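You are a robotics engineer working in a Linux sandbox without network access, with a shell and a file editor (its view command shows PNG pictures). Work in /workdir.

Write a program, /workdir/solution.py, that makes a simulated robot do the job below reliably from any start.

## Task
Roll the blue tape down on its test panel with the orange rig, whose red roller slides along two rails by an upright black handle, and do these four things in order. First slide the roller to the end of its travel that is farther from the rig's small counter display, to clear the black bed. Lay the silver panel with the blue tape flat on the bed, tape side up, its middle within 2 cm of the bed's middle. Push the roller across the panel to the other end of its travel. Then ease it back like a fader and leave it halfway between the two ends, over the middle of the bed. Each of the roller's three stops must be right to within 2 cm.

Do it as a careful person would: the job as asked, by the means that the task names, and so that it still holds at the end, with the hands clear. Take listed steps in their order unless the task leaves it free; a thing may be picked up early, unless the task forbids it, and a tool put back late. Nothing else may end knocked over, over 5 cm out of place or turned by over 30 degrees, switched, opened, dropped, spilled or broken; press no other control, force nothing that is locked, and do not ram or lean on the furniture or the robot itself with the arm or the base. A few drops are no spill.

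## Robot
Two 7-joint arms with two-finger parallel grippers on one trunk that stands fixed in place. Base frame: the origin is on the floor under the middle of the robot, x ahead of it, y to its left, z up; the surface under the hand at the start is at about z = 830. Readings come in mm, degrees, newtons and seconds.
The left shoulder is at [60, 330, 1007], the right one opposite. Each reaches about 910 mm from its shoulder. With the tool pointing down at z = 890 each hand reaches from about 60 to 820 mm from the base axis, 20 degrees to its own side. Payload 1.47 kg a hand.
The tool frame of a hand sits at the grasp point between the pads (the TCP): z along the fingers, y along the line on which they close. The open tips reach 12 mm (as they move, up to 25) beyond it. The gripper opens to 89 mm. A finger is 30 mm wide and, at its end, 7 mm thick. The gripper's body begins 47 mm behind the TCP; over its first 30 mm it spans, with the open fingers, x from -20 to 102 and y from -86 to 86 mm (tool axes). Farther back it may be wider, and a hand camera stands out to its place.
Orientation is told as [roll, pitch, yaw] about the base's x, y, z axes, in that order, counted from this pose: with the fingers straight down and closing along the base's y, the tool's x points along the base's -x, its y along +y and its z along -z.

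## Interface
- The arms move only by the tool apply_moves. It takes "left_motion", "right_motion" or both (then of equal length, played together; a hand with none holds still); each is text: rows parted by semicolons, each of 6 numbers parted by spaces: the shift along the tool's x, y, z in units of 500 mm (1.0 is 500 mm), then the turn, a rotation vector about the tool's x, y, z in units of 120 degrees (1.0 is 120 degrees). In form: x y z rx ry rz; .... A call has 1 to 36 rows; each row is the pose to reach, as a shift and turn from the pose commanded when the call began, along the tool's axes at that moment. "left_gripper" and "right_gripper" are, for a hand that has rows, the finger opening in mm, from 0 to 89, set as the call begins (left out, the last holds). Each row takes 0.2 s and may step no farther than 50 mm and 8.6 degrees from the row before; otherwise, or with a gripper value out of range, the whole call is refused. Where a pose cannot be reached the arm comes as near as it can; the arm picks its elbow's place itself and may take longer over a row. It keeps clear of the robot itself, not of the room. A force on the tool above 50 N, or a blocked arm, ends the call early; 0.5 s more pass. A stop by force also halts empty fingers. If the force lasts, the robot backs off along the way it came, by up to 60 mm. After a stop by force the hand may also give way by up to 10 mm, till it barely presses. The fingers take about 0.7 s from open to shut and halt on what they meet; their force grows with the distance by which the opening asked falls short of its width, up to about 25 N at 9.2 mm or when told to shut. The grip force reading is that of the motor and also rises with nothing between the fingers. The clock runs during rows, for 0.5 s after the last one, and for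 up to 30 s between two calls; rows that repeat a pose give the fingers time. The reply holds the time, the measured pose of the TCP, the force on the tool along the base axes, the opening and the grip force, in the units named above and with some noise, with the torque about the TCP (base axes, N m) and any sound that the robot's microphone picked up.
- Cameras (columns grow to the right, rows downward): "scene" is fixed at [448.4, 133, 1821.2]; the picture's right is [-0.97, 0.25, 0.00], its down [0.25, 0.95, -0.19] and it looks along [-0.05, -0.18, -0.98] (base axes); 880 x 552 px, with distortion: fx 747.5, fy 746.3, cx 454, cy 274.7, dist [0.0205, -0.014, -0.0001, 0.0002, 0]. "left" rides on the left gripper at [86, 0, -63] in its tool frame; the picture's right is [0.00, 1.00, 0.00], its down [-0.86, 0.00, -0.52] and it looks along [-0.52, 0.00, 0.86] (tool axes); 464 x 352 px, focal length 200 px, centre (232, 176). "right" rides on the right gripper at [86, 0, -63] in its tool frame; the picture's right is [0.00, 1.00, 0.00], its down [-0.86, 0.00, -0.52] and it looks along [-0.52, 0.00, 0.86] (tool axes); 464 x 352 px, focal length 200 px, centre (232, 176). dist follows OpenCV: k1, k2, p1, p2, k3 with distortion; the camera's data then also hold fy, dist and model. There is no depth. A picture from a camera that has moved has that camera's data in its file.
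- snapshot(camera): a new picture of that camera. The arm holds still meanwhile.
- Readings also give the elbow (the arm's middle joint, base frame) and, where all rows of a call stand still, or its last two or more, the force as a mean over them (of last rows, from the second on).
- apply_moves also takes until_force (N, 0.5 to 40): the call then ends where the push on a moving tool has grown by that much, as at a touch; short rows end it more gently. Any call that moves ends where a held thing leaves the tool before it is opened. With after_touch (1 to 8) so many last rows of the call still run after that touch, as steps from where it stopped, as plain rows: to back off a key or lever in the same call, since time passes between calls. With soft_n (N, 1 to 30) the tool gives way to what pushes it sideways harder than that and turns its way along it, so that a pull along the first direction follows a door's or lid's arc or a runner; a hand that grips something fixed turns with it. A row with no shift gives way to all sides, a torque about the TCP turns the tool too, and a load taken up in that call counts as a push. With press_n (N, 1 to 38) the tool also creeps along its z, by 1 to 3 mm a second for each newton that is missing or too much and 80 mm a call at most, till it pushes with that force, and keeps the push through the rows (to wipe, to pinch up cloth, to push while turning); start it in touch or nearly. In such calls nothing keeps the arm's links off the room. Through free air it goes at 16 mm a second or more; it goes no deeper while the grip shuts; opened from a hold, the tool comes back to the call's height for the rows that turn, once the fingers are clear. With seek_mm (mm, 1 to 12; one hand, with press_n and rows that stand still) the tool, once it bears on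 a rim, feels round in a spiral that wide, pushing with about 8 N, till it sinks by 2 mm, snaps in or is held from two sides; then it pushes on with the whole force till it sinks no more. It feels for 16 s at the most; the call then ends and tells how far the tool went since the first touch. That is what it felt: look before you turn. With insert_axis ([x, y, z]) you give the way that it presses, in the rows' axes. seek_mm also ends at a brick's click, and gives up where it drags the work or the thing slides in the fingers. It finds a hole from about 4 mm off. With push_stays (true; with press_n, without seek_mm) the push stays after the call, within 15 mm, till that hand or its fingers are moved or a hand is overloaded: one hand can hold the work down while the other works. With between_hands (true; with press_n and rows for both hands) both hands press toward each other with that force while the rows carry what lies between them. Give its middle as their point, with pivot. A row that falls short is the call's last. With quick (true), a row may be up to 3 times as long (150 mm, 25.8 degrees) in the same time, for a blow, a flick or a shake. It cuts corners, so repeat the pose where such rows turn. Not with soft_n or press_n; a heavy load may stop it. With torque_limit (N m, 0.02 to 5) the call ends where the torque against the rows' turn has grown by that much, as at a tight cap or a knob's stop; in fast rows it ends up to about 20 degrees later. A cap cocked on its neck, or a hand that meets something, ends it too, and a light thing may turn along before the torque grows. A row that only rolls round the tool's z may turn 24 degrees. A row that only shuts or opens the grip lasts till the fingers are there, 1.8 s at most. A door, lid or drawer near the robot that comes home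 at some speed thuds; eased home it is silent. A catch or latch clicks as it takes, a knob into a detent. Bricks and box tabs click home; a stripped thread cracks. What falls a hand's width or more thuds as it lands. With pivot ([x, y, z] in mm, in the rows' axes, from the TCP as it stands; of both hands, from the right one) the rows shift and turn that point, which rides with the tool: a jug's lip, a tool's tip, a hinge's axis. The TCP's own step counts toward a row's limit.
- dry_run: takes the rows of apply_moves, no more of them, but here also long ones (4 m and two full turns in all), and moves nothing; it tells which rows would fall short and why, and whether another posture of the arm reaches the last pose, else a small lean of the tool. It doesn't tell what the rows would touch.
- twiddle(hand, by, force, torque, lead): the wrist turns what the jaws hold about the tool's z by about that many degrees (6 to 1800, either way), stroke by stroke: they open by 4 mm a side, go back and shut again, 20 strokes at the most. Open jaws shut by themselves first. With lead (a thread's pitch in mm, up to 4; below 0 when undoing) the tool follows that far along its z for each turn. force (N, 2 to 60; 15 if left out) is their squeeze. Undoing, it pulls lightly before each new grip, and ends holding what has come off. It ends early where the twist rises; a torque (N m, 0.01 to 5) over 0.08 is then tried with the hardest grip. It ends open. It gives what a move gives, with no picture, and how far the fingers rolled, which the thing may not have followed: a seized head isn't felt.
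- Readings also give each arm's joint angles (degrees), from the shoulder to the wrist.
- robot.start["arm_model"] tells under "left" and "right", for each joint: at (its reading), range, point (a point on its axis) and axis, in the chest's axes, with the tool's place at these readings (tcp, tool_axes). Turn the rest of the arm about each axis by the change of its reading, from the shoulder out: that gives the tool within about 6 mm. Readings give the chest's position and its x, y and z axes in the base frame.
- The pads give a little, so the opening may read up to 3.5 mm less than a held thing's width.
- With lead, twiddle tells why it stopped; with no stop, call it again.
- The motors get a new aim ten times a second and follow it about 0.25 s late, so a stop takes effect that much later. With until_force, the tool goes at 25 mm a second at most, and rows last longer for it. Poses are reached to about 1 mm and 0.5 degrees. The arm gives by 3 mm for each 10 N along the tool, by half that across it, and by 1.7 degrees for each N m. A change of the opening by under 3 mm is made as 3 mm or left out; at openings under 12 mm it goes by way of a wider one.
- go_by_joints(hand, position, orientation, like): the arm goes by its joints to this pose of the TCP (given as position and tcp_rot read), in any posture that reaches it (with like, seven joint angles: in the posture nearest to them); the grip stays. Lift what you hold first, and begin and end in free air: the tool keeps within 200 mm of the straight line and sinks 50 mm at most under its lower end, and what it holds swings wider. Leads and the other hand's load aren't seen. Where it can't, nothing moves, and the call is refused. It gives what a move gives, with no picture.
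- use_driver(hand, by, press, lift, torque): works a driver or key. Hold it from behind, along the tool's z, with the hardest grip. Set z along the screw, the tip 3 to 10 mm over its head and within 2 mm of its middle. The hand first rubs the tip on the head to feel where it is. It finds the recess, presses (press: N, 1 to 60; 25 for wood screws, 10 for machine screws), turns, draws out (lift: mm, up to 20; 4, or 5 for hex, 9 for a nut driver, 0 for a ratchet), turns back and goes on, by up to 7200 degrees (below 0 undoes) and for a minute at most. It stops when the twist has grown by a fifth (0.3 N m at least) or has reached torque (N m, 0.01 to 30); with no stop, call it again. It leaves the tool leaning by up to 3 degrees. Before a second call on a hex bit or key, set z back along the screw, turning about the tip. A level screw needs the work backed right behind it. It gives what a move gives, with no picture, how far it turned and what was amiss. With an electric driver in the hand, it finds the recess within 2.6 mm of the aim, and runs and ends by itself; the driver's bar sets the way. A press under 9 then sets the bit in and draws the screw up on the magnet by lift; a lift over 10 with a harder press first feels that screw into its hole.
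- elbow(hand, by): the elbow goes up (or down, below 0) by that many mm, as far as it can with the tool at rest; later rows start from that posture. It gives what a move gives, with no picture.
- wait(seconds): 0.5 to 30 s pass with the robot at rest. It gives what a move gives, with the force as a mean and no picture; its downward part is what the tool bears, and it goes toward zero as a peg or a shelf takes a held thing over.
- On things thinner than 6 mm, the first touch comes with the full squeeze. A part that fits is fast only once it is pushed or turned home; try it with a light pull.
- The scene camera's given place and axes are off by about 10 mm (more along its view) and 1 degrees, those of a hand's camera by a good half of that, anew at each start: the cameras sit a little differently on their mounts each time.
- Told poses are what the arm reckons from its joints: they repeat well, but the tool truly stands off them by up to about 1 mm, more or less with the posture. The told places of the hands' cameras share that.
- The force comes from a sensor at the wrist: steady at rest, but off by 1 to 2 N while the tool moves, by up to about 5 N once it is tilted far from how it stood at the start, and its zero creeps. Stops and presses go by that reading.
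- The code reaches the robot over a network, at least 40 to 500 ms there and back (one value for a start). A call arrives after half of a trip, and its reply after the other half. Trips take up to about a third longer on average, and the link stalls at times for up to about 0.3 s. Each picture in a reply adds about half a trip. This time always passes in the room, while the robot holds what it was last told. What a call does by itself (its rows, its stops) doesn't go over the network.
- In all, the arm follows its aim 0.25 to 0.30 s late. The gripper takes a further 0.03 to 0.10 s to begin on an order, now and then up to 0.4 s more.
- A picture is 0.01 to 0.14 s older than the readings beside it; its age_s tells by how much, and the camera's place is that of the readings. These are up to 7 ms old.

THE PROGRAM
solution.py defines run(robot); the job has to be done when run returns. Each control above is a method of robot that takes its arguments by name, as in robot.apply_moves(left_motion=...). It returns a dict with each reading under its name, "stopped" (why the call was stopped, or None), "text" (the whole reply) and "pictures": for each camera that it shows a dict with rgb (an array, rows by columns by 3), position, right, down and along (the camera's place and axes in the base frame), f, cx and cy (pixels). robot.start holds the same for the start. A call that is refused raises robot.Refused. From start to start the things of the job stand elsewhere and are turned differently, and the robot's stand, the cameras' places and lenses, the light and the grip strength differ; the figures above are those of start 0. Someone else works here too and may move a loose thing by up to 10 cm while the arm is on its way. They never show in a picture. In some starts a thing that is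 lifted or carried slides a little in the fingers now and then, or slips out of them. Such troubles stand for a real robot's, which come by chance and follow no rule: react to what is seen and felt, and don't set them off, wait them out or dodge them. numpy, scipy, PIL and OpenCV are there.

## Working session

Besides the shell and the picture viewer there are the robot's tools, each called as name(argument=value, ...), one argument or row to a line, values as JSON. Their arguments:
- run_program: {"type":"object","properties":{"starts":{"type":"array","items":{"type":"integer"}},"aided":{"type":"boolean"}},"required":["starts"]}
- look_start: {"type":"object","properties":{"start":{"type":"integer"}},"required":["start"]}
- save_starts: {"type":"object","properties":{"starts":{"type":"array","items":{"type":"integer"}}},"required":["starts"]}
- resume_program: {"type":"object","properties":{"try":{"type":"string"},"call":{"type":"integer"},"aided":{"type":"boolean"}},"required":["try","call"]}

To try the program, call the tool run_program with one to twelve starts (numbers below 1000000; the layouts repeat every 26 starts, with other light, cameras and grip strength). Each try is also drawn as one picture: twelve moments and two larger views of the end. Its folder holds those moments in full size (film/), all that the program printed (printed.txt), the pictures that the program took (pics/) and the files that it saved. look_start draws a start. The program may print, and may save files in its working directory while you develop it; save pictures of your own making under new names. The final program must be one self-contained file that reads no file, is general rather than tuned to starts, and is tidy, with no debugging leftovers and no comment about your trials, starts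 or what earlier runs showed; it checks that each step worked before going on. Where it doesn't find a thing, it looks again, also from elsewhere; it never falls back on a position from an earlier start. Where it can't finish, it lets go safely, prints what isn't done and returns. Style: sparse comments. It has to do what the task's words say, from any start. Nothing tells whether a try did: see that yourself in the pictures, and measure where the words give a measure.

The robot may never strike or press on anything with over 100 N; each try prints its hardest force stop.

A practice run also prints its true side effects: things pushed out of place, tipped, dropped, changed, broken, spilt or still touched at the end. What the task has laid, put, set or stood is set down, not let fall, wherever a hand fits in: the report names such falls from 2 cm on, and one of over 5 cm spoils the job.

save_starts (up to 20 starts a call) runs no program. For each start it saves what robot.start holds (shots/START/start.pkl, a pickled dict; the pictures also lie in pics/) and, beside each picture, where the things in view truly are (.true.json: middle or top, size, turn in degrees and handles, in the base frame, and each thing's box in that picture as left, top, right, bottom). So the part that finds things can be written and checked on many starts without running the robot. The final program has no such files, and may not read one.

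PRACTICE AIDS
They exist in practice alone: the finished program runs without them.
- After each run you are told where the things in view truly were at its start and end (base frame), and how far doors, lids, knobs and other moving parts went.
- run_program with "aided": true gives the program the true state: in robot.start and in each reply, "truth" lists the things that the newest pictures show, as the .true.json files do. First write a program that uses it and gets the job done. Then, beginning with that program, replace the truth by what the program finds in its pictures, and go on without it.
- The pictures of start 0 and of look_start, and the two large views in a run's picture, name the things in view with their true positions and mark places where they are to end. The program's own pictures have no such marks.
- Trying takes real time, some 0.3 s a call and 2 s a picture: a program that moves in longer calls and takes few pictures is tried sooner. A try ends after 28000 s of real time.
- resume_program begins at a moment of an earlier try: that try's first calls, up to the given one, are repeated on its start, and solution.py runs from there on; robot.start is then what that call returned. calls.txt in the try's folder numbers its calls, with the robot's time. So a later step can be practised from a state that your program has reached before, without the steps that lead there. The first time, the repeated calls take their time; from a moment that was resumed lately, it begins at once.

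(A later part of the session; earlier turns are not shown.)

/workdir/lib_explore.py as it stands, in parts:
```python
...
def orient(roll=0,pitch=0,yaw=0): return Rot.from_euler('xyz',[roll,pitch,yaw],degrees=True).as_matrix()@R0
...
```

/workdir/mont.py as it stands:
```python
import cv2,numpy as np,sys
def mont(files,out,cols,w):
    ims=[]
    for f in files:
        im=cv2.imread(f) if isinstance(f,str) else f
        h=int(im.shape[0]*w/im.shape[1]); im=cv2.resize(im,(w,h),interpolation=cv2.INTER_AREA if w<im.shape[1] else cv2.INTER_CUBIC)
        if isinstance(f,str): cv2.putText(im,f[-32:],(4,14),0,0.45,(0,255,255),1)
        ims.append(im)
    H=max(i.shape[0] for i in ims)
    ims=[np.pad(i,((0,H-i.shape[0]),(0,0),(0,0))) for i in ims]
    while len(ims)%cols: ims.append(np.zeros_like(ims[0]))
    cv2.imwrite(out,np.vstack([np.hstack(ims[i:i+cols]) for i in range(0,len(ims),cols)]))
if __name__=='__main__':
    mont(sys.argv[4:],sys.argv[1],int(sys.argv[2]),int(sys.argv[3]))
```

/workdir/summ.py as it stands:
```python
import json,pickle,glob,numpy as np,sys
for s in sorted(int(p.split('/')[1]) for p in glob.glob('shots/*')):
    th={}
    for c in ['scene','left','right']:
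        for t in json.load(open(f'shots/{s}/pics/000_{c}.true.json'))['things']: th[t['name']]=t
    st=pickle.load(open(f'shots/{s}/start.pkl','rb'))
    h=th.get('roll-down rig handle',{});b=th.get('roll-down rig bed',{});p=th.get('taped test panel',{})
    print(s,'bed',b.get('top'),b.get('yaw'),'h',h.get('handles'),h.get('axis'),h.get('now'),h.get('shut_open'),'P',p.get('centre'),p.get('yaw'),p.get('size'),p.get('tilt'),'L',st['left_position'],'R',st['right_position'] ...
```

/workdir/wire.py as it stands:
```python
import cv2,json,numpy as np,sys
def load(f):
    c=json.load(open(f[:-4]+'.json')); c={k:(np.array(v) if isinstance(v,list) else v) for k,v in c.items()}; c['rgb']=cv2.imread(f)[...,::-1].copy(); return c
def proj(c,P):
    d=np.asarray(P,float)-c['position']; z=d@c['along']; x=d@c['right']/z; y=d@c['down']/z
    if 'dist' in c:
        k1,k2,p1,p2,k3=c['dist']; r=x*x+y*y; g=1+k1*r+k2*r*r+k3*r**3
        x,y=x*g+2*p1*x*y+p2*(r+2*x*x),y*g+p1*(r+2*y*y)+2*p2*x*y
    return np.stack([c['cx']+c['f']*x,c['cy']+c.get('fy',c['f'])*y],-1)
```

```bash
cd /workdir; grep RES runs/005_start0/printed.txt; grep -E '^(left|right) [0-9]' runs/005_start0/printed.txt | sed 's/ J \[[^]]*\]//' | cut -c1-140 | tail -42; python3 mont.py my/m1.png 3 560 $(ls runs/005_start0/pics/0*[0-9]_{left,right}.png runs/005_start0/pics/1*[0-9]_{left,right}.png | grep -v 000_ | tail -9)
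```

```text
RES tilt 0 h 3 tip offset [-7.   1.5  2.8] [-0.1, 0.0, -0.9]
RES tilt 0 h 12 tip offset [-13.2  -0.3  12.7] [-0.6, 0.0, -0.4]
RES tilt 0 h 20 tip offset [-10.5  -0.6  21. ] [-0.1, 0.0, 0.2]
RES tilt 8 h 3 tip offset [-1.5 -0.8  8.2] [-0.3, 0.2, -0.1]
RES tilt 8 h 12 tip offset [ 4.8  0.2 18.1] [-0.2, 0.0, 0.0]
RES tilt 12 h 3 tip offset [ 7.9  1.1 10. ] [0.2, 0.0, -0.3]
RES tilt 12 h 12 tip offset [14.4 -0.5 19.4] [-0.4, 0.4, 0.3]
RES tilt 16 h 3 tip offset [17.7 -0.2 12.9] [0.0, -0.3, 0.0]
RES tilt 16 h 12 tip offset [23.   0.9 22.3] [0.2, 0.0, -0.1]
left 98.0 [489.4, -130.3, 897.3] [-15.8, 0.3, 89.9] F [0.1, -0.1, -0.2] T [0.0, -0.01, 0.01] w 58.1 0.0 None []
left 101.3 [547.0, -129.2, 898.1] [-16.0, -0.2, 89.9] F [0.2, 0.0, -0.1] T [0.01, 0.01, 0.0] w 58.1 0.1 stopped in row 2 (left hand): the fo
left 102.3 [488.3, -130.9, 897.0] [-16.0, -0.1, 90.3] F [0.1, 0.1, -0.6] T [-0.01, 0.0, -0.01] w 58.1 0.0 None []
left 103.5 [400.2, -130.4, 900.9] [-0.1, 0.1, 90.1] F [0.1, -0.3, 0.0] T [0.05, 0.01, 0.0] w 58.1 0.0 None []
left 105.8 [401.2, 170.3, 899.1] [0.0, 0.3, 90.1] F [-0.1, 0.0, 0.0] T [0.01, -0.01, 0.0] w 64.0 0.0 None []
left 106.8 [433.7, 168.4, 864.6] [0.0, -0.4, 90.8] F [-0.1, -0.2, -0.2] T [0.02, -0.02, 0.01] w 64.0 0.2 None []
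left 108.3 [434.5, 168.6, 850.5] [0.0, 0.1, 90.8] F [0.1, 0.4, 1.0] T [0.03, -0.03, 0.03] w 64.0 0.4 stopped in row 3 (left hand): the force
left 109.4 [434.0, 168.6, 853.4] [0.1, 0.2, 90.7] F [-0.1, 0.1, 0.0] T [-0.02, -0.03, 0.0] w 64.0 0.0 None []
left 110.8 [434.0, 168.6, 853.4] [0.1, 0.2, 90.7] F [0.2, -0.3, 0.0] T [0.08, 0.0, -0.01] w 49.9 25.3 None []
left 112.5 [434.0, 168.7, 865.3] [0.1, 0.2, 90.7] F [0.1, -0.1, -1.6] T [0.01, 0.03, -0.01] w 49.9 25.1 None []
left 113.6 [405.0, 169.1, 866.1] [-0.1, -0.3, 90.3] F [0.2, -0.3, -1.5] T [0.04, 0.03, 0.01] w 49.9 25.3 None []
left 117.4 [405.0, -130.2, 867.7] [-0.2, 0.3, 89.9] F [0.3, -0.1, -1.4] T [0.01, 0.04, 0.0] w 49.9 24.6 None []
left 119.3 [404.5, -130.3, 888.4] [0.3, 0.1, 89.9] F [-0.1, -0.2, -1.6] T [0.03, -0.02, 0.0] w 49.9 24.5 None []
left 120.9 [494.9, -129.9, 889.6] [0.0, -0.2, 89.8] F [-0.2, -0.2, -1.4] T [0.03, -0.02, 0.0] w 49.9 25.1 None []
left 122.0 [508.7, -129.9, 891.7] [-13.1, -0.1, 90.0] F [0.2, -0.1, -1.5] T [0.01, 0.03, 0.0] w 49.9 24.7 None []
left 123.3 [524.8, -129.5, 889.8] [-13.0, -0.1, 90.0] F [0.4, 0.3, -1.3] T [-0.05, 0.05, 0.0] w 49.9 24.4 None []
left 124.7 [524.0, -129.8, 884.3] [-13.0, 0.0, 90.0] F [0.3, -0.5, 0.1] T [-0.04, 0.03, 0.03] w 49.9 24.8 stopped in row 4 (left hand): the 
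left 126.1 [524.0, -129.8, 884.3] [-13.0, 0.0, 90.0] F [0.0, -0.2, 0.1] T [0.02, 0.0, 0.02] w 57.7 0.1 None []
left 127.4 [515.9, -130.1, 894.7] [-13.0, 0.0, 90.0] F [0.3, 0.2, -0.1] T [-0.03, 0.04, 0.0] w 57.7 0.1 None []
left 128.7 [444.0, -130.5, 965.0] [-0.2, 0.1, 90.1] F [-0.4, 0.0, 0.1] T [0.0, -0.04, -0.01] w 57.7 0.0 None []
left 131.6 [379.3, 250.2, 1098.6] [0.2, 0.3, 90.1] F [0.0, -0.5, -0.1] T [0.06, -0.01, 0.01] w 57.7 0.1 None []
right 134.4 [545.6, -11.7, 1113.3] [-0.3, -30.0, -0.1] F [0.1, -0.4, 0.0] T [0.04, -0.02, 0.02] w 69.8 0.0 None []
right 135.7 [589.5, -9.9, 1033.7] [0.0, -29.9, 0.0] F [-0.1, -0.5, 0.1] T [0.05, 0.0, 0.05] w 69.4 0.0 None []
right 137.1 [589.5, -11.2, 1035.3] [0.2, -29.9, -0.1] F [-2.4, -1.1, 0.0] T [0.08, -0.03, -0.04] w 28.1 24.5 None []
right 138.5 [589.8, -29.6, 1035.2] [0.2, -30.0, 0.0] F [-4.4, 1.2, -0.1] T [-0.12, 0.04, -0.13] w 28.1 25.2 None []
right 139.9 [589.7, -49.7, 1035.3] [0.2, -29.9, 0.0] F [-4.3, 1.1, -0.1] T [-0.01, 0.06, -0.1] w 28.1 24.7 None []
right 141.3 [589.4, -70.0, 1035.2] [0.1, -30.2, 0.2] F [-3.7, 0.0, -0.1] T [0.3, 0.1, 0.06] w 28.1 24.6 None []
right 142.7 [589.5, -89.1, 1035.3] [0.0, -30.0, 0.2] F [-5.1, 0.7, 0.0] T [0.27, 0.08, 0.28] w 28.1 25.1 None []
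right 144.1 [589.6, -108.5, 1035.3] [-0.1, -29.9, 0.2] F [-6.8, 1.4, 0.0] T [0.36, 0.14, 0.21] w 28.1 24.7 None []
right 145.5 [589.7, -129.4, 1035.2] [-0.1, -29.9, 0.2] F [-5.6, 1.0, 0.8] T [0.19, 0.17, 0.28] w 28.1 24.7 None []
right 146.9 [589.5, -149.8, 1035.1] [-0.2, -30.0, 0.1] F [-8.3, 0.3, 0.8] T [0.18, 0.11, 0.22] w 28.1 25.1 None []
right 148.3 [589.6, -169.8, 1035.2] [-0.2, -30.0, 0.1] F [-8.9, 0.0, 1.1] T [0.11, 0.15, 0.19] w 28.1 25.1 None []
right 149.7 [589.6, -189.5, 1035.0] [0.1, -29.8, -0.1] F [-8.6, 0.5, 2.4] T [-0.05, 0.24, 0.25] w 28.1 25.2 None []
right 151.1 [589.9, -209.6, 1035.0] [0.0, -29.8, -0.3] F [-11.0, 0.6, 2.4] T [0.01, 0.25, 0.11] w 28.1 25.2 None []
right 152.5 [589.4, -229.7, 1034.9] [0.1, -30.4, -0.3] F [-11.4, 0.9, 2.3] T [-0.09, 0.23, 0.03] w 28.1 25.2 None []
right 153.9 [589.9, -250.2, 1034.9] [0.1, -29.8, -0.2] F [-12.3, 1.0, 3.1] T [0.03, 0.24, -0.1] w 28.1 25.2 None []
right 155.6 [590.2, -250.5, 1034.8] [0.6, -30.2, 1.1] F [-0.1, 2.1, -0.1] T [0.0, -0.01, 0.03] w 28.1 24.7 stopped in row 1 (right hand): th
right 161.1 [590.2, -130.7, 1034.8] [0.2, -30.2, 0.1] F [1.1, -2.6, 0.4] T [0.14, -0.01, 0.22] w 28.1 25.1 None []
right 162.2 [589.8, -130.3, 1034.9] [-0.3, -29.8, -0.2] F [-0.4, -0.5, -0.1] T [0.05, -0.05, 0.04] w 69.8 0.0 None []
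right 163.4 [545.0, -131.2, 1112.5] [0.3, -30.1, -0.3] F [-0.2, 0.0, 0.0] T [0.02, 0.01, 0.01] w 69.8 0.1 None []
right 164.8 [399.9, -129.2, 1101.1] [-0.2, -0.2, 0.0] F [-0.7, 0.4, -0.6] T [-0.03, -0.09, -0.01] w 69.8 0.1 None []
right 166.3 [379.8, -229.9, 979.3] [0.2, -19.6, -0.2] F [0.1, -0.1, -0.3] T [0.02, 0.02, 0.01] w 69.8 0.0 None []ls: cannot access 'runs/005_start0/pics/0*[0-9]_right.png': No such file or directory
```

View /workdir/my/m1.png

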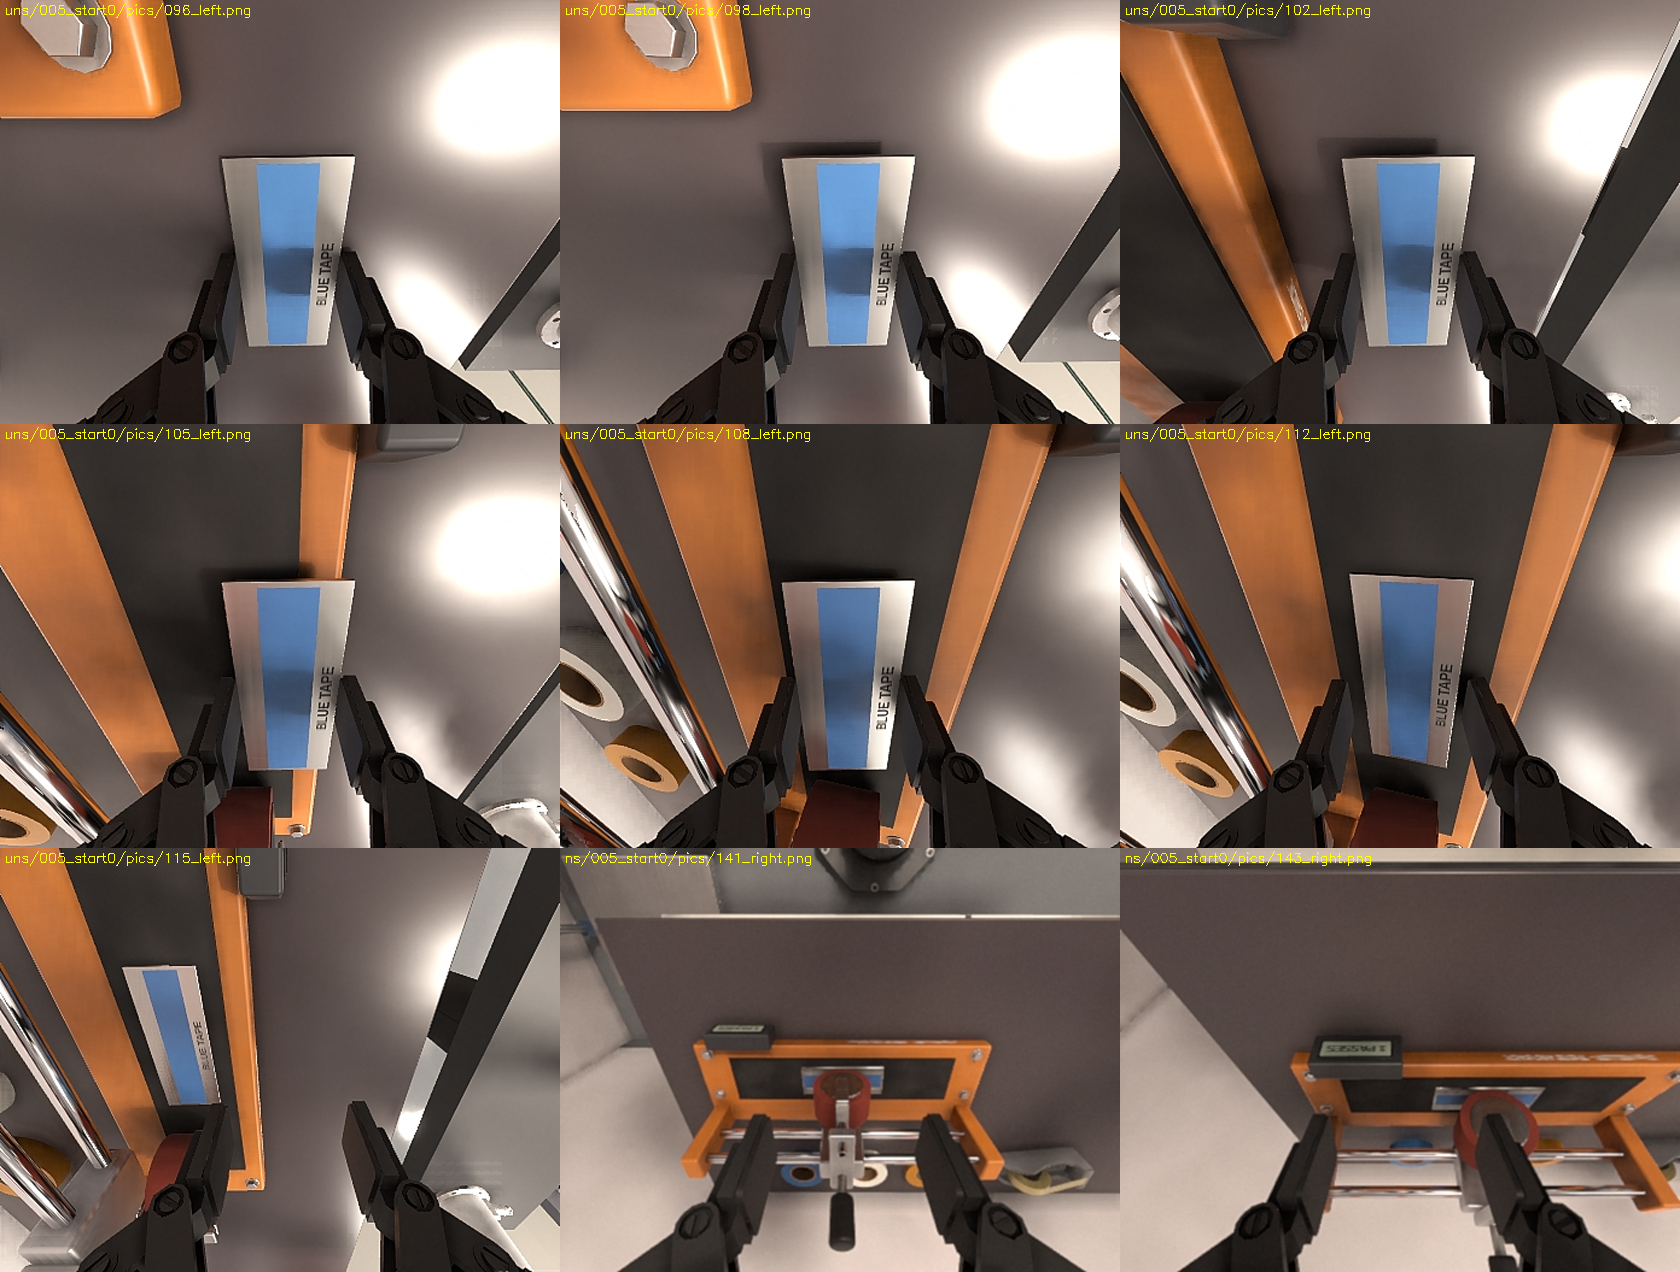

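save_starts(
  starts=[100,101,102,103,104,105,106,107,108,109,110,111,112,113,114,115,116,117,118,119],
)

```text
shots/100: start.pkl, pics/000_scene.true.json, pics/000_right.true.json, pics/000_left.true.json
shots/101: start.pkl, pics/000_scene.true.json, pics/000_right.true.json, pics/000_left.true.json
shots/102: start.pkl, pics/000_scene.true.json, pics/000_right.true.json, pics/000_left.true.json
shots/103: start.pkl, pics/000_scene.true.json, pics/000_right.true.json, pics/000_left.true.json
shots/104: start.pkl, pics/000_scene.true.json, pics/000_right.true.json, pics/000_left.true.json
shots/105: start.pkl, pics/000_scene.true.json, pics/000_right.true.json, pics/000_left.true.json
shots/106: start.pkl, pics/000_scene.true.json, pics/000_right.true.json, pics/000_left.true.json
shots/107: start.pkl, pics/000_scene.true.json, pics/000_right.true.json, pics/000_left.true.json
shots/108: start.pkl, pics/000_scene.true.json, pics/000_right.true.json, pics/000_left.true.json
shots/109: start.pkl, pics/000_scene.true.json, pics/000_right.true.json, pics/000_left.true.json
shots/110: start.pkl, pics/000_scene.true.json, pics/000_right.true.json, pics/000_left.true.json
shots/111: start.pkl, pics/000_scene.true.json, pics/000_right.true.json, pics/000_left.true.json
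shots/112: start.pkl, pics/000_scene.true.json, pics/000_right.true.json, pics/000_left.true.json
shots/113: start.pkl, pics/000_scene.true.json, pics/000_right.true.json, pics/000_left.true.json
shots/114: start.pkl, pics/000_scene.true.json, pics/000_right.true.json, pics/000_left.true.json
shots/115: start.pkl, pics/000_scene.true.json, pics/000_right.true.json, pics/000_left.true.json
shots/116: start.pkl, pics/000_scene.true.json, pics/000_right.true.json, pics/000_left.true.json
shots/117: start.pkl, pics/000_scene.true.json, pics/000_right.true.json, pics/000_left.true.json
shots/118: start.pkl, pics/000_scene.true.json, pics/000_right.true.json, pics/000_left.true.json
shots/119: start.pkl, pics/000_scene.true.json, pics/000_right.true.json, pics/000_left.true.json
```

save_starts(
  starts=[120,121,122,123,124,125,126,127,128,129,130,131,132,133,134,135,136,137,138,139],
)

```text
shots/120: start.pkl, pics/000_scene.true.json, pics/000_right.true.json, pics/000_left.true.json
shots/121: start.pkl, pics/000_scene.true.json, pics/000_right.true.json, pics/000_left.true.json
shots/122: start.pkl, pics/000_scene.true.json, pics/000_right.true.json, pics/000_left.true.json
shots/123: start.pkl, pics/000_scene.true.json, pics/000_right.true.json, pics/000_left.true.json
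shots/124: start.pkl, pics/000_scene.true.json, pics/000_right.true.json, pics/000_left.true.json
shots/125: start.pkl, pics/000_scene.true.json, pics/000_right.true.json, pics/000_left.true.json
shots/126: start.pkl, pics/000_scene.true.json, pics/000_right.true.json, pics/000_left.true.json
shots/127: start.pkl, pics/000_scene.true.json, pics/000_right.true.json, pics/000_left.true.json
shots/128: start.pkl, pics/000_scene.true.json, pics/000_right.true.json, pics/000_left.true.json
shots/129: start.pkl, pics/000_scene.true.json, pics/000_right.true.json, pics/000_left.true.json
shots/130: start.pkl, pics/000_scene.true.json, pics/000_right.true.json, pics/000_left.true.json
shots/131: start.pkl, pics/000_scene.true.json, pics/000_right.true.json, pics/000_left.true.json
shots/132: start.pkl, pics/000_scene.true.json, pics/000_right.true.json, pics/000_left.true.json
shots/133: start.pkl, pics/000_scene.true.json, pics/000_right.true.json, pics/000_left.true.json
shots/134: start.pkl, pics/000_scene.true.json, pics/000_right.true.json, pics/000_left.true.json
shots/135: start.pkl, pics/000_scene.true.json, pics/000_right.true.json, pics/000_left.true.json
shots/136: start.pkl, pics/000_scene.true.json, pics/000_right.true.json, pics/000_left.true.json
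shots/137: start.pkl, pics/000_scene.true.json, pics/000_right.true.json, pics/000_left.true.json
shots/138: start.pkl, pics/000_scene.true.json, pics/000_right.true.json, pics/000_left.true.json
shots/139: start.pkl, pics/000_scene.true.json, pics/000_right.true.json, pics/000_left.true.json
```

```bash
cd /workdir; python3 summ.py | tail -40 | cut -c1-170 | head -16; python3 mont.py my/m1.png 8 232 $(for i in $(seq 100 139); do echo shots/$i/pics/000_left.png shots/$i/pics/000_right.png; done)
```

```text
100 bed [530.0, -80.0, 855.0] -90.0 h [[590.0, -130.0, 1030.0]] [0.0, -1.0, 0.0] 170.0 [0.0, 240.0] P [502.0, 227.0, 831.0] -89.0 [125.0, 50.0, 3.0] 0 L [363.2, 145.8, 12
101 bed [530.0, -80.0, 855.0] -90.0 h [[590.0, -130.0, 1030.0]] [0.0, -1.0, 0.0] 170.0 [0.0, 240.0] P [501.0, 302.0, 831.0] -89.0 [125.0, 50.0, 3.0] 0 L [374.6, 112.6, 12
102 bed [480.0, -80.0, 855.0] -90.0 h [[540.0, -130.0, 1030.0]] [0.0, -1.0, 0.0] 170.0 [0.0, 240.0] P [376.0, 354.0, 831.0] -89.0 [125.0, 50.0, 3.0] 0 L [360.4, 154.0, 12
103 bed [580.0, -180.0, 855.0] -90.0 h [[640.0, -230.0, 1030.0]] [0.0, -1.0, 0.0] 170.0 [0.0, 240.0] P [540.0, 109.0, 831.0] -89.0 [125.0, 50.0, 3.0] 0 L [383.8, 77.6, 12
104 bed [530.0, -130.0, 855.0] -90.0 h [[590.0, -180.0, 1030.0]] [0.0, -1.0, 0.0] 170.0 [0.0, 240.0] P [434.0, 169.0, 831.0] -89.0 [125.0, 50.0, 3.0] 0 L [386.7, 61.5, 12
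105 bed [480.0, -80.0, 855.0] -90.0 h [[540.0, -130.0, 1030.0]] [0.0, -1.0, 0.0] 170.0 [0.0, 240.0] P [396.0, 232.0, 831.0] -89.0 [125.0, 50.0, 3.0] 0 L [366.4, 138.6, 11
106 bed [530.0, -130.0, 855.0] -90.0 h [[590.0, -180.0, 1030.0]] [0.0, -1.0, 0.0] 170.0 [0.0, 240.0] P [389.0, 183.0, 831.0] -89.0 [125.0, 50.0, 3.0] 0 L [369.6, 128.6, 1
107 bed [530.0, -130.0, 855.0] -90.0 h [[590.0, -180.0, 1030.0]] [0.0, -1.0, 0.0] 170.0 [0.0, 240.0] P [492.0, 253.0, 831.0] -89.0 [125.0, 50.0, 3.0] 0 L [366.0, 139.0, 1
108 bed [630.0, -130.0, 855.0] -90.0 h [[690.0, -180.0, 1030.0]] [0.0, -1.0, 0.0] 170.0 [0.0, 240.0] P [610.0, 212.0, 831.0] -89.0 [125.0, 50.0, 3.0] 0 L [306.3, 93.9, 12
109 bed [530.0, -180.0, 855.0] -90.0 h [[590.0, -230.0, 1030.0]] [0.0, -1.0, 0.0] 170.0 [0.0, 240.0] P [436.0, 119.0, 831.0] -89.0 [125.0, 50.0, 3.0] 0 L [386.5, 63.3, 11
110 bed [530.0, -130.0, 855.0] -90.0 h [[590.0, -180.0, 1030.0]] [0.0, -1.0, 0.0] 170.0 [0.0, 240.0] P [445.0, 133.0, 831.0] -90.0 [125.0, 50.0, 3.0] 0 L [380.8, 90.1, 11
111 bed [480.0, -130.0, 855.0] -90.0 h [[540.0, -180.0, 1030.0]] [0.0, -1.0, 0.0] 170.0 [0.0, 240.0] P [399.0, 214.0, 831.0] -89.0 [125.0, 50.0, 3.0] 0 L [313.4, 66.1, 12
112 bed [530.0, -130.0, 855.0] -90.0 h [[590.0, -180.0, 1030.0]] [0.0, -1.0, 0.0] 170.0 [0.0, 240.0] P [415.0, 252.0, 831.0] -89.0 [125.0, 50.0, 3.0] 0 L [376.3, 106.8, 1
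113 bed [580.0, -80.0, 855.0] -90.0 h [[640.0, -130.0, 1030.0]] [0.0, -1.0, 0.0] 170.0 [0.0, 240.0] P [520.0, 224.0, 831.0] -89.0 [125.0, 50.0, 3.0] 0 L [301.9, 109.2, 12
114 bed [480.0, -130.0, 855.0] -90.0 h [[540.0, -180.0, 1030.0]] [0.0, -1.0, 0.0] 170.0 [0.0, 240.0] P [391.0, 218.0, 831.0] -89.0 [125.0, 50.0, 3.0] 0 L [371.4, 124.5, 1
115 bed [480.0, -80.0, 855.0] -90.0 h [[540.0, -130.0, 1030.0]] [0.0, -1.0, 0.0] 170.0 [0.0, 240.0] P [366.0, 258.0, 831.0] -89.0 [125.0, 50.0, 3.0] 0 L [366.5, 137.5, 12
```

View /workdir/my/m1.png

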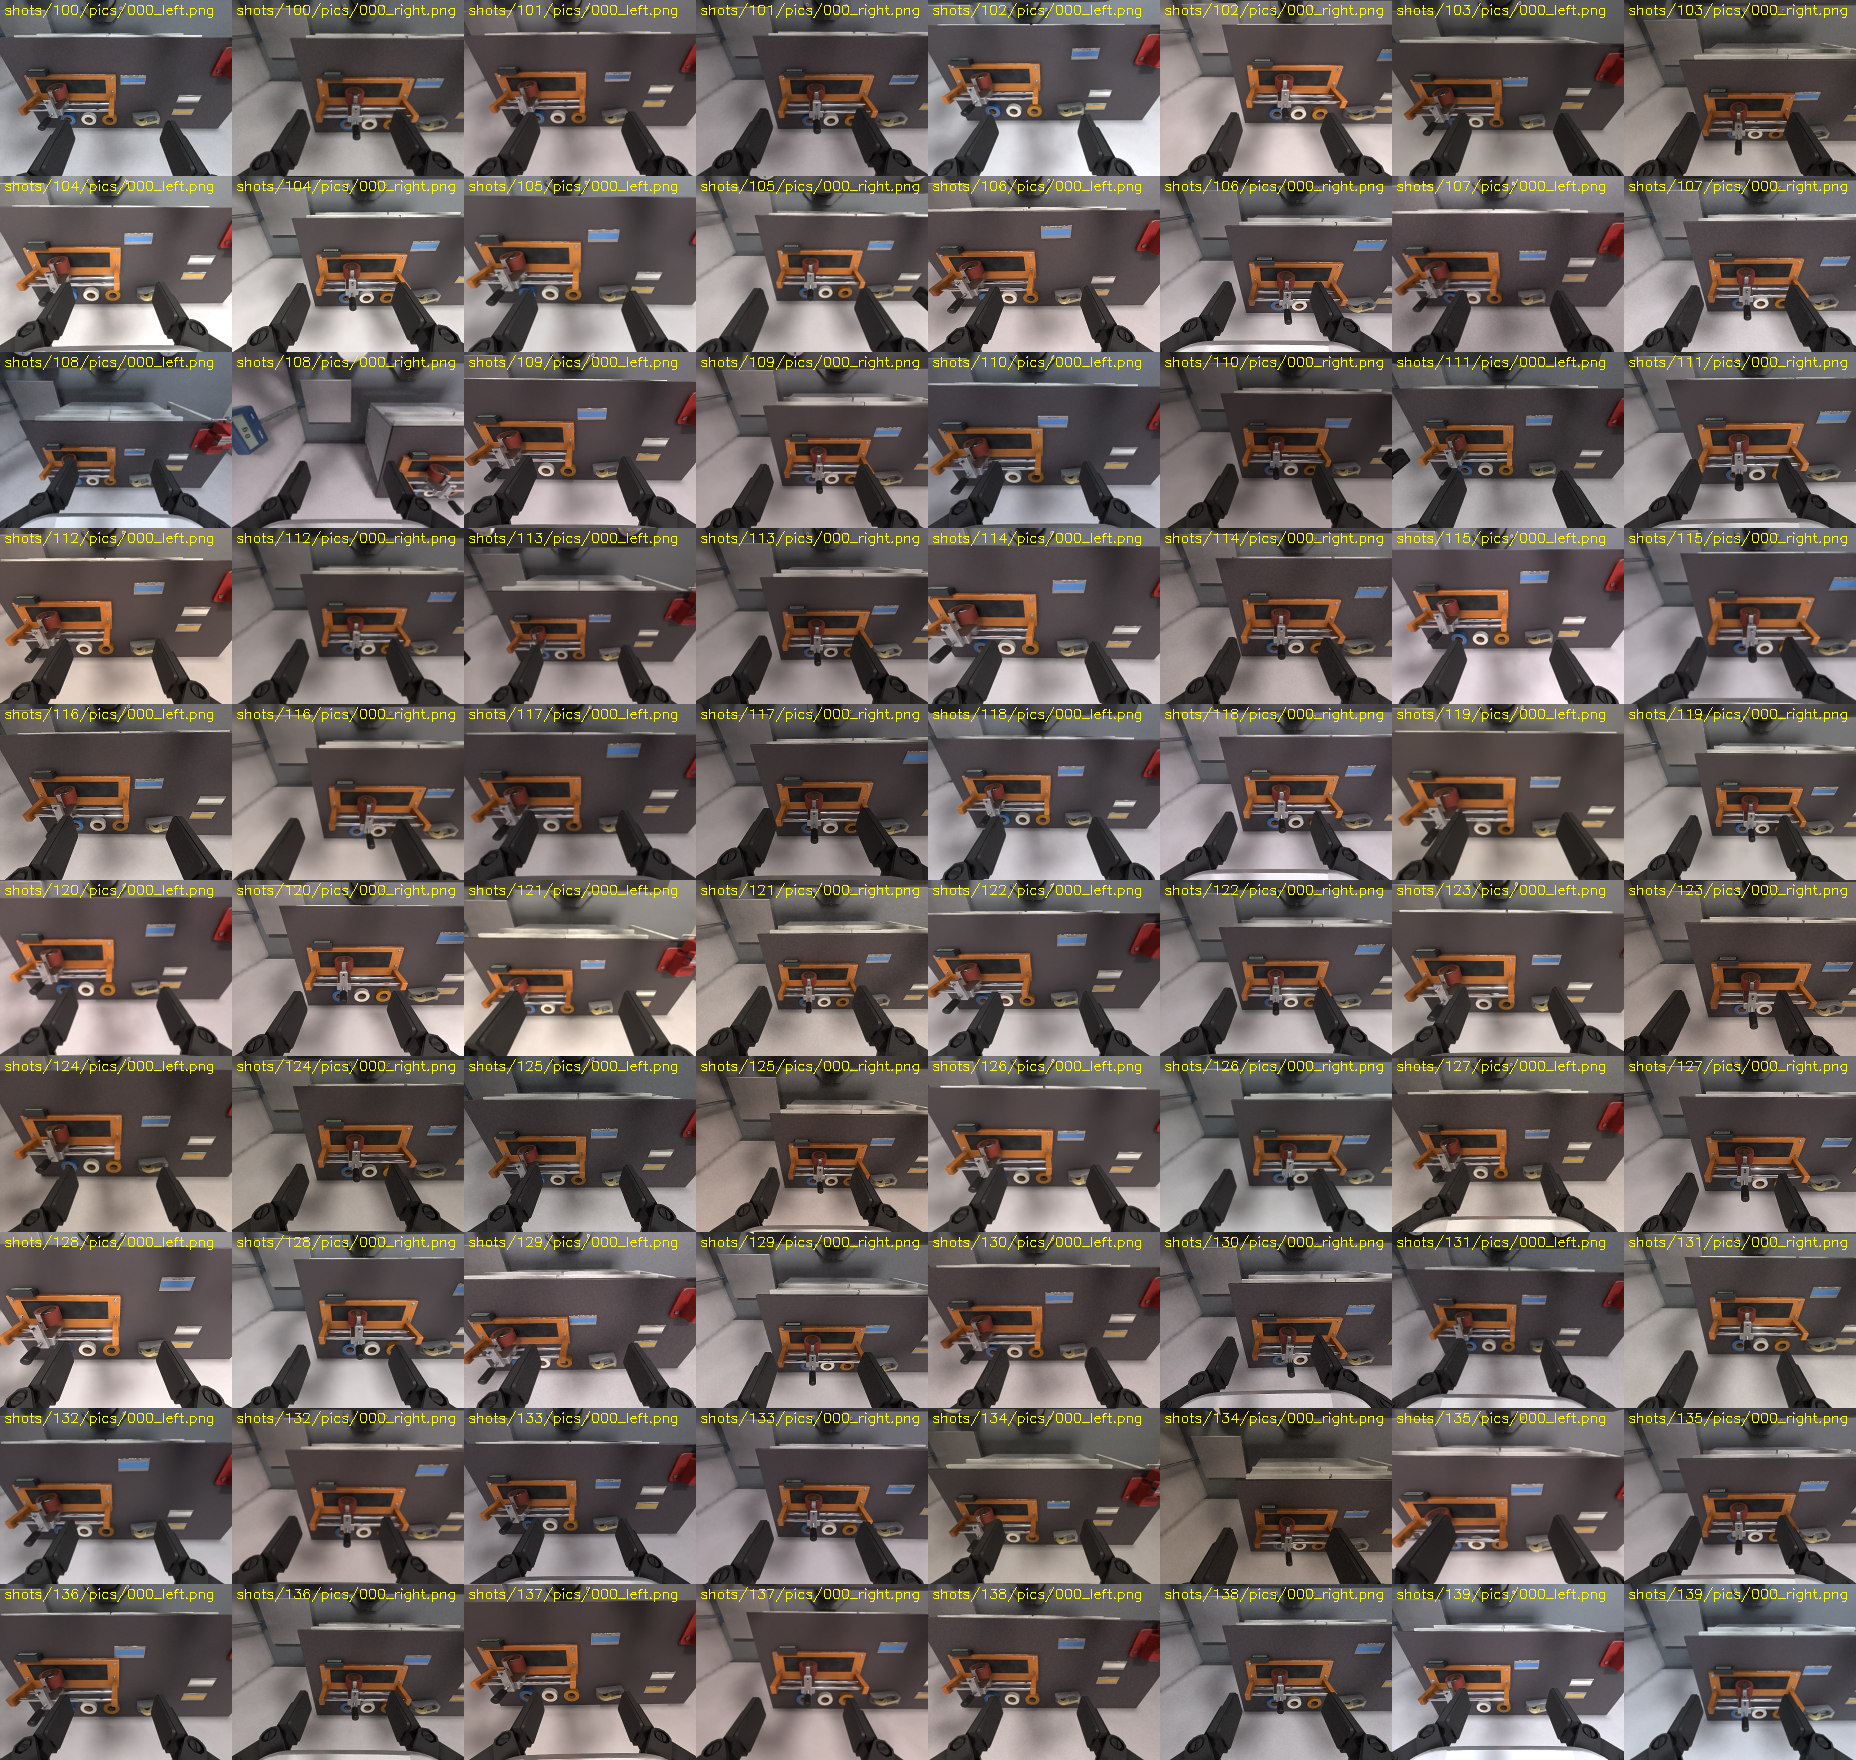

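```bash
cd /workdir; cat > stats.py <<'E'
import json,pickle,glob,numpy as np,cv2
from lib_explore import orient
from wire import proj
from scipy.spatial.transform import Rotation as Rot
np.set_printoptions(suppress=True,linewidth=200,precision=2)
def starts():
    for s in sorted(int(p.split('/')[1]) for p in glob.glob('shots/*')):
        th={}
        for c in ['scene','left','right']:
            for t in json.load(open(f'shots/{s}/pics/000_{c}.true.json'))['things']: th.setdefault(t['name'],t)
        yield s,pickle.load(open(f'shots/{s}/start.pkl','rb')),th
if __name__=='__main__':
    M=[];P=[];C={k:[] for k in ['orange','red','blue','bed','table']}
    for s,st,th in starts():
        bed=np.array(th['roll-down rig bed']['top']);pn=np.array(th['taped test panel']['centre'])
        for h in ['left','right']:
            R=orient(*st[h+'_tcp_rot']);c=st['pictures'][h]
            M.append(np.r_[R.T@(c['position']-st[h+'_position']),R.T@c['along'],c['f'],c['cx'],c['cy'],c['rgb'].shape[:2],'dist' in c])
            P.append(np.r_[st[h+'_position'],st[h+'_tcp_rot']])
            im=c['rgb'].astype(float); g=np.median(im.reshape(-1,3)/(im.reshape(-1,3).mean(1,keepdims=True)+1e-3),0)
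            for k,X in dict(orange=bed+[0,190,0],red=bed+[0,-25,75],blue=pn,bed=bed+[0,90,0],table=bed+[-140,0,-25]).items():
                u,v=proj(c,X).round().astype(int)
                if 0<=u<464 and 0<=v<352: C[k].append(cv2.cvtColor((im[v:v+1,u:u+1]/g/255).astype(np.float32),cv2.COLOR_RGB2HSV)[0,0])
    M=np.array(M);P=np.array(P)
    print(M.min(0));print(M.max(0));print(P[::2].min(0),P[::2].max(0));print(P[1::2].min(0),P[1::2].max(0))
    for k,v in C.items():
        v=np.array(v); v[:,0]=(v[:,0]+60)%360-60; print(k,np.percentile(v,[3,10,50,90,97],axis=0).T)
E
python3 stats.py
```

```text
[ 85.39  -1.12 -63.25  -0.52  -0.     0.85 200.   232.   176.   352.   464.     0.  ]
[ 87.3    1.1  -61.6   -0.52   0.     0.86 200.   232.   176.   352.   464.     0.  ]
[ 301.9   31.3 1139.5   -0.2   -0.2   -0.3] [ 387.4  156.2 1269.9    0.1    0.2    0.2]
[ 294.1 -636.9 1162.8   -0.2   -0.2   -0.3] [ 412.9 -127.3 1267.2    0.2    0.3    0.2]
orange [[26.36 26.96 28.21 29.97 30.61]
 [ 0.66  0.69  0.7   0.72  0.73]
 [ 0.53  0.57  0.68  0.8   0.84]]
red [[ 5.86  6.73  8.07 10.45 29.11]
 [ 0.04  0.57  0.6   0.63  0.65]
 [ 0.2   0.33  0.4   0.48  0.52]]
blue [[210.63 211.33 212.94 215.16 216.06]
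 [  0.1    0.43   0.55   0.58   0.59]
 [  0.47   0.57   0.67   0.79   0.86]]
bed [[-44.96 -17.57  56.25 204.58 282.05]
 [  0.01   0.01   0.03   0.07   0.08]
 [  0.12   0.13   0.16   0.2    0.22]]
table [[-43.19 -31.38 -14.72   5.84  19.92]
 [  0.02   0.04   0.07   0.1    0.11]
 [  0.2    0.22   0.25   0.29   0.31]]
```

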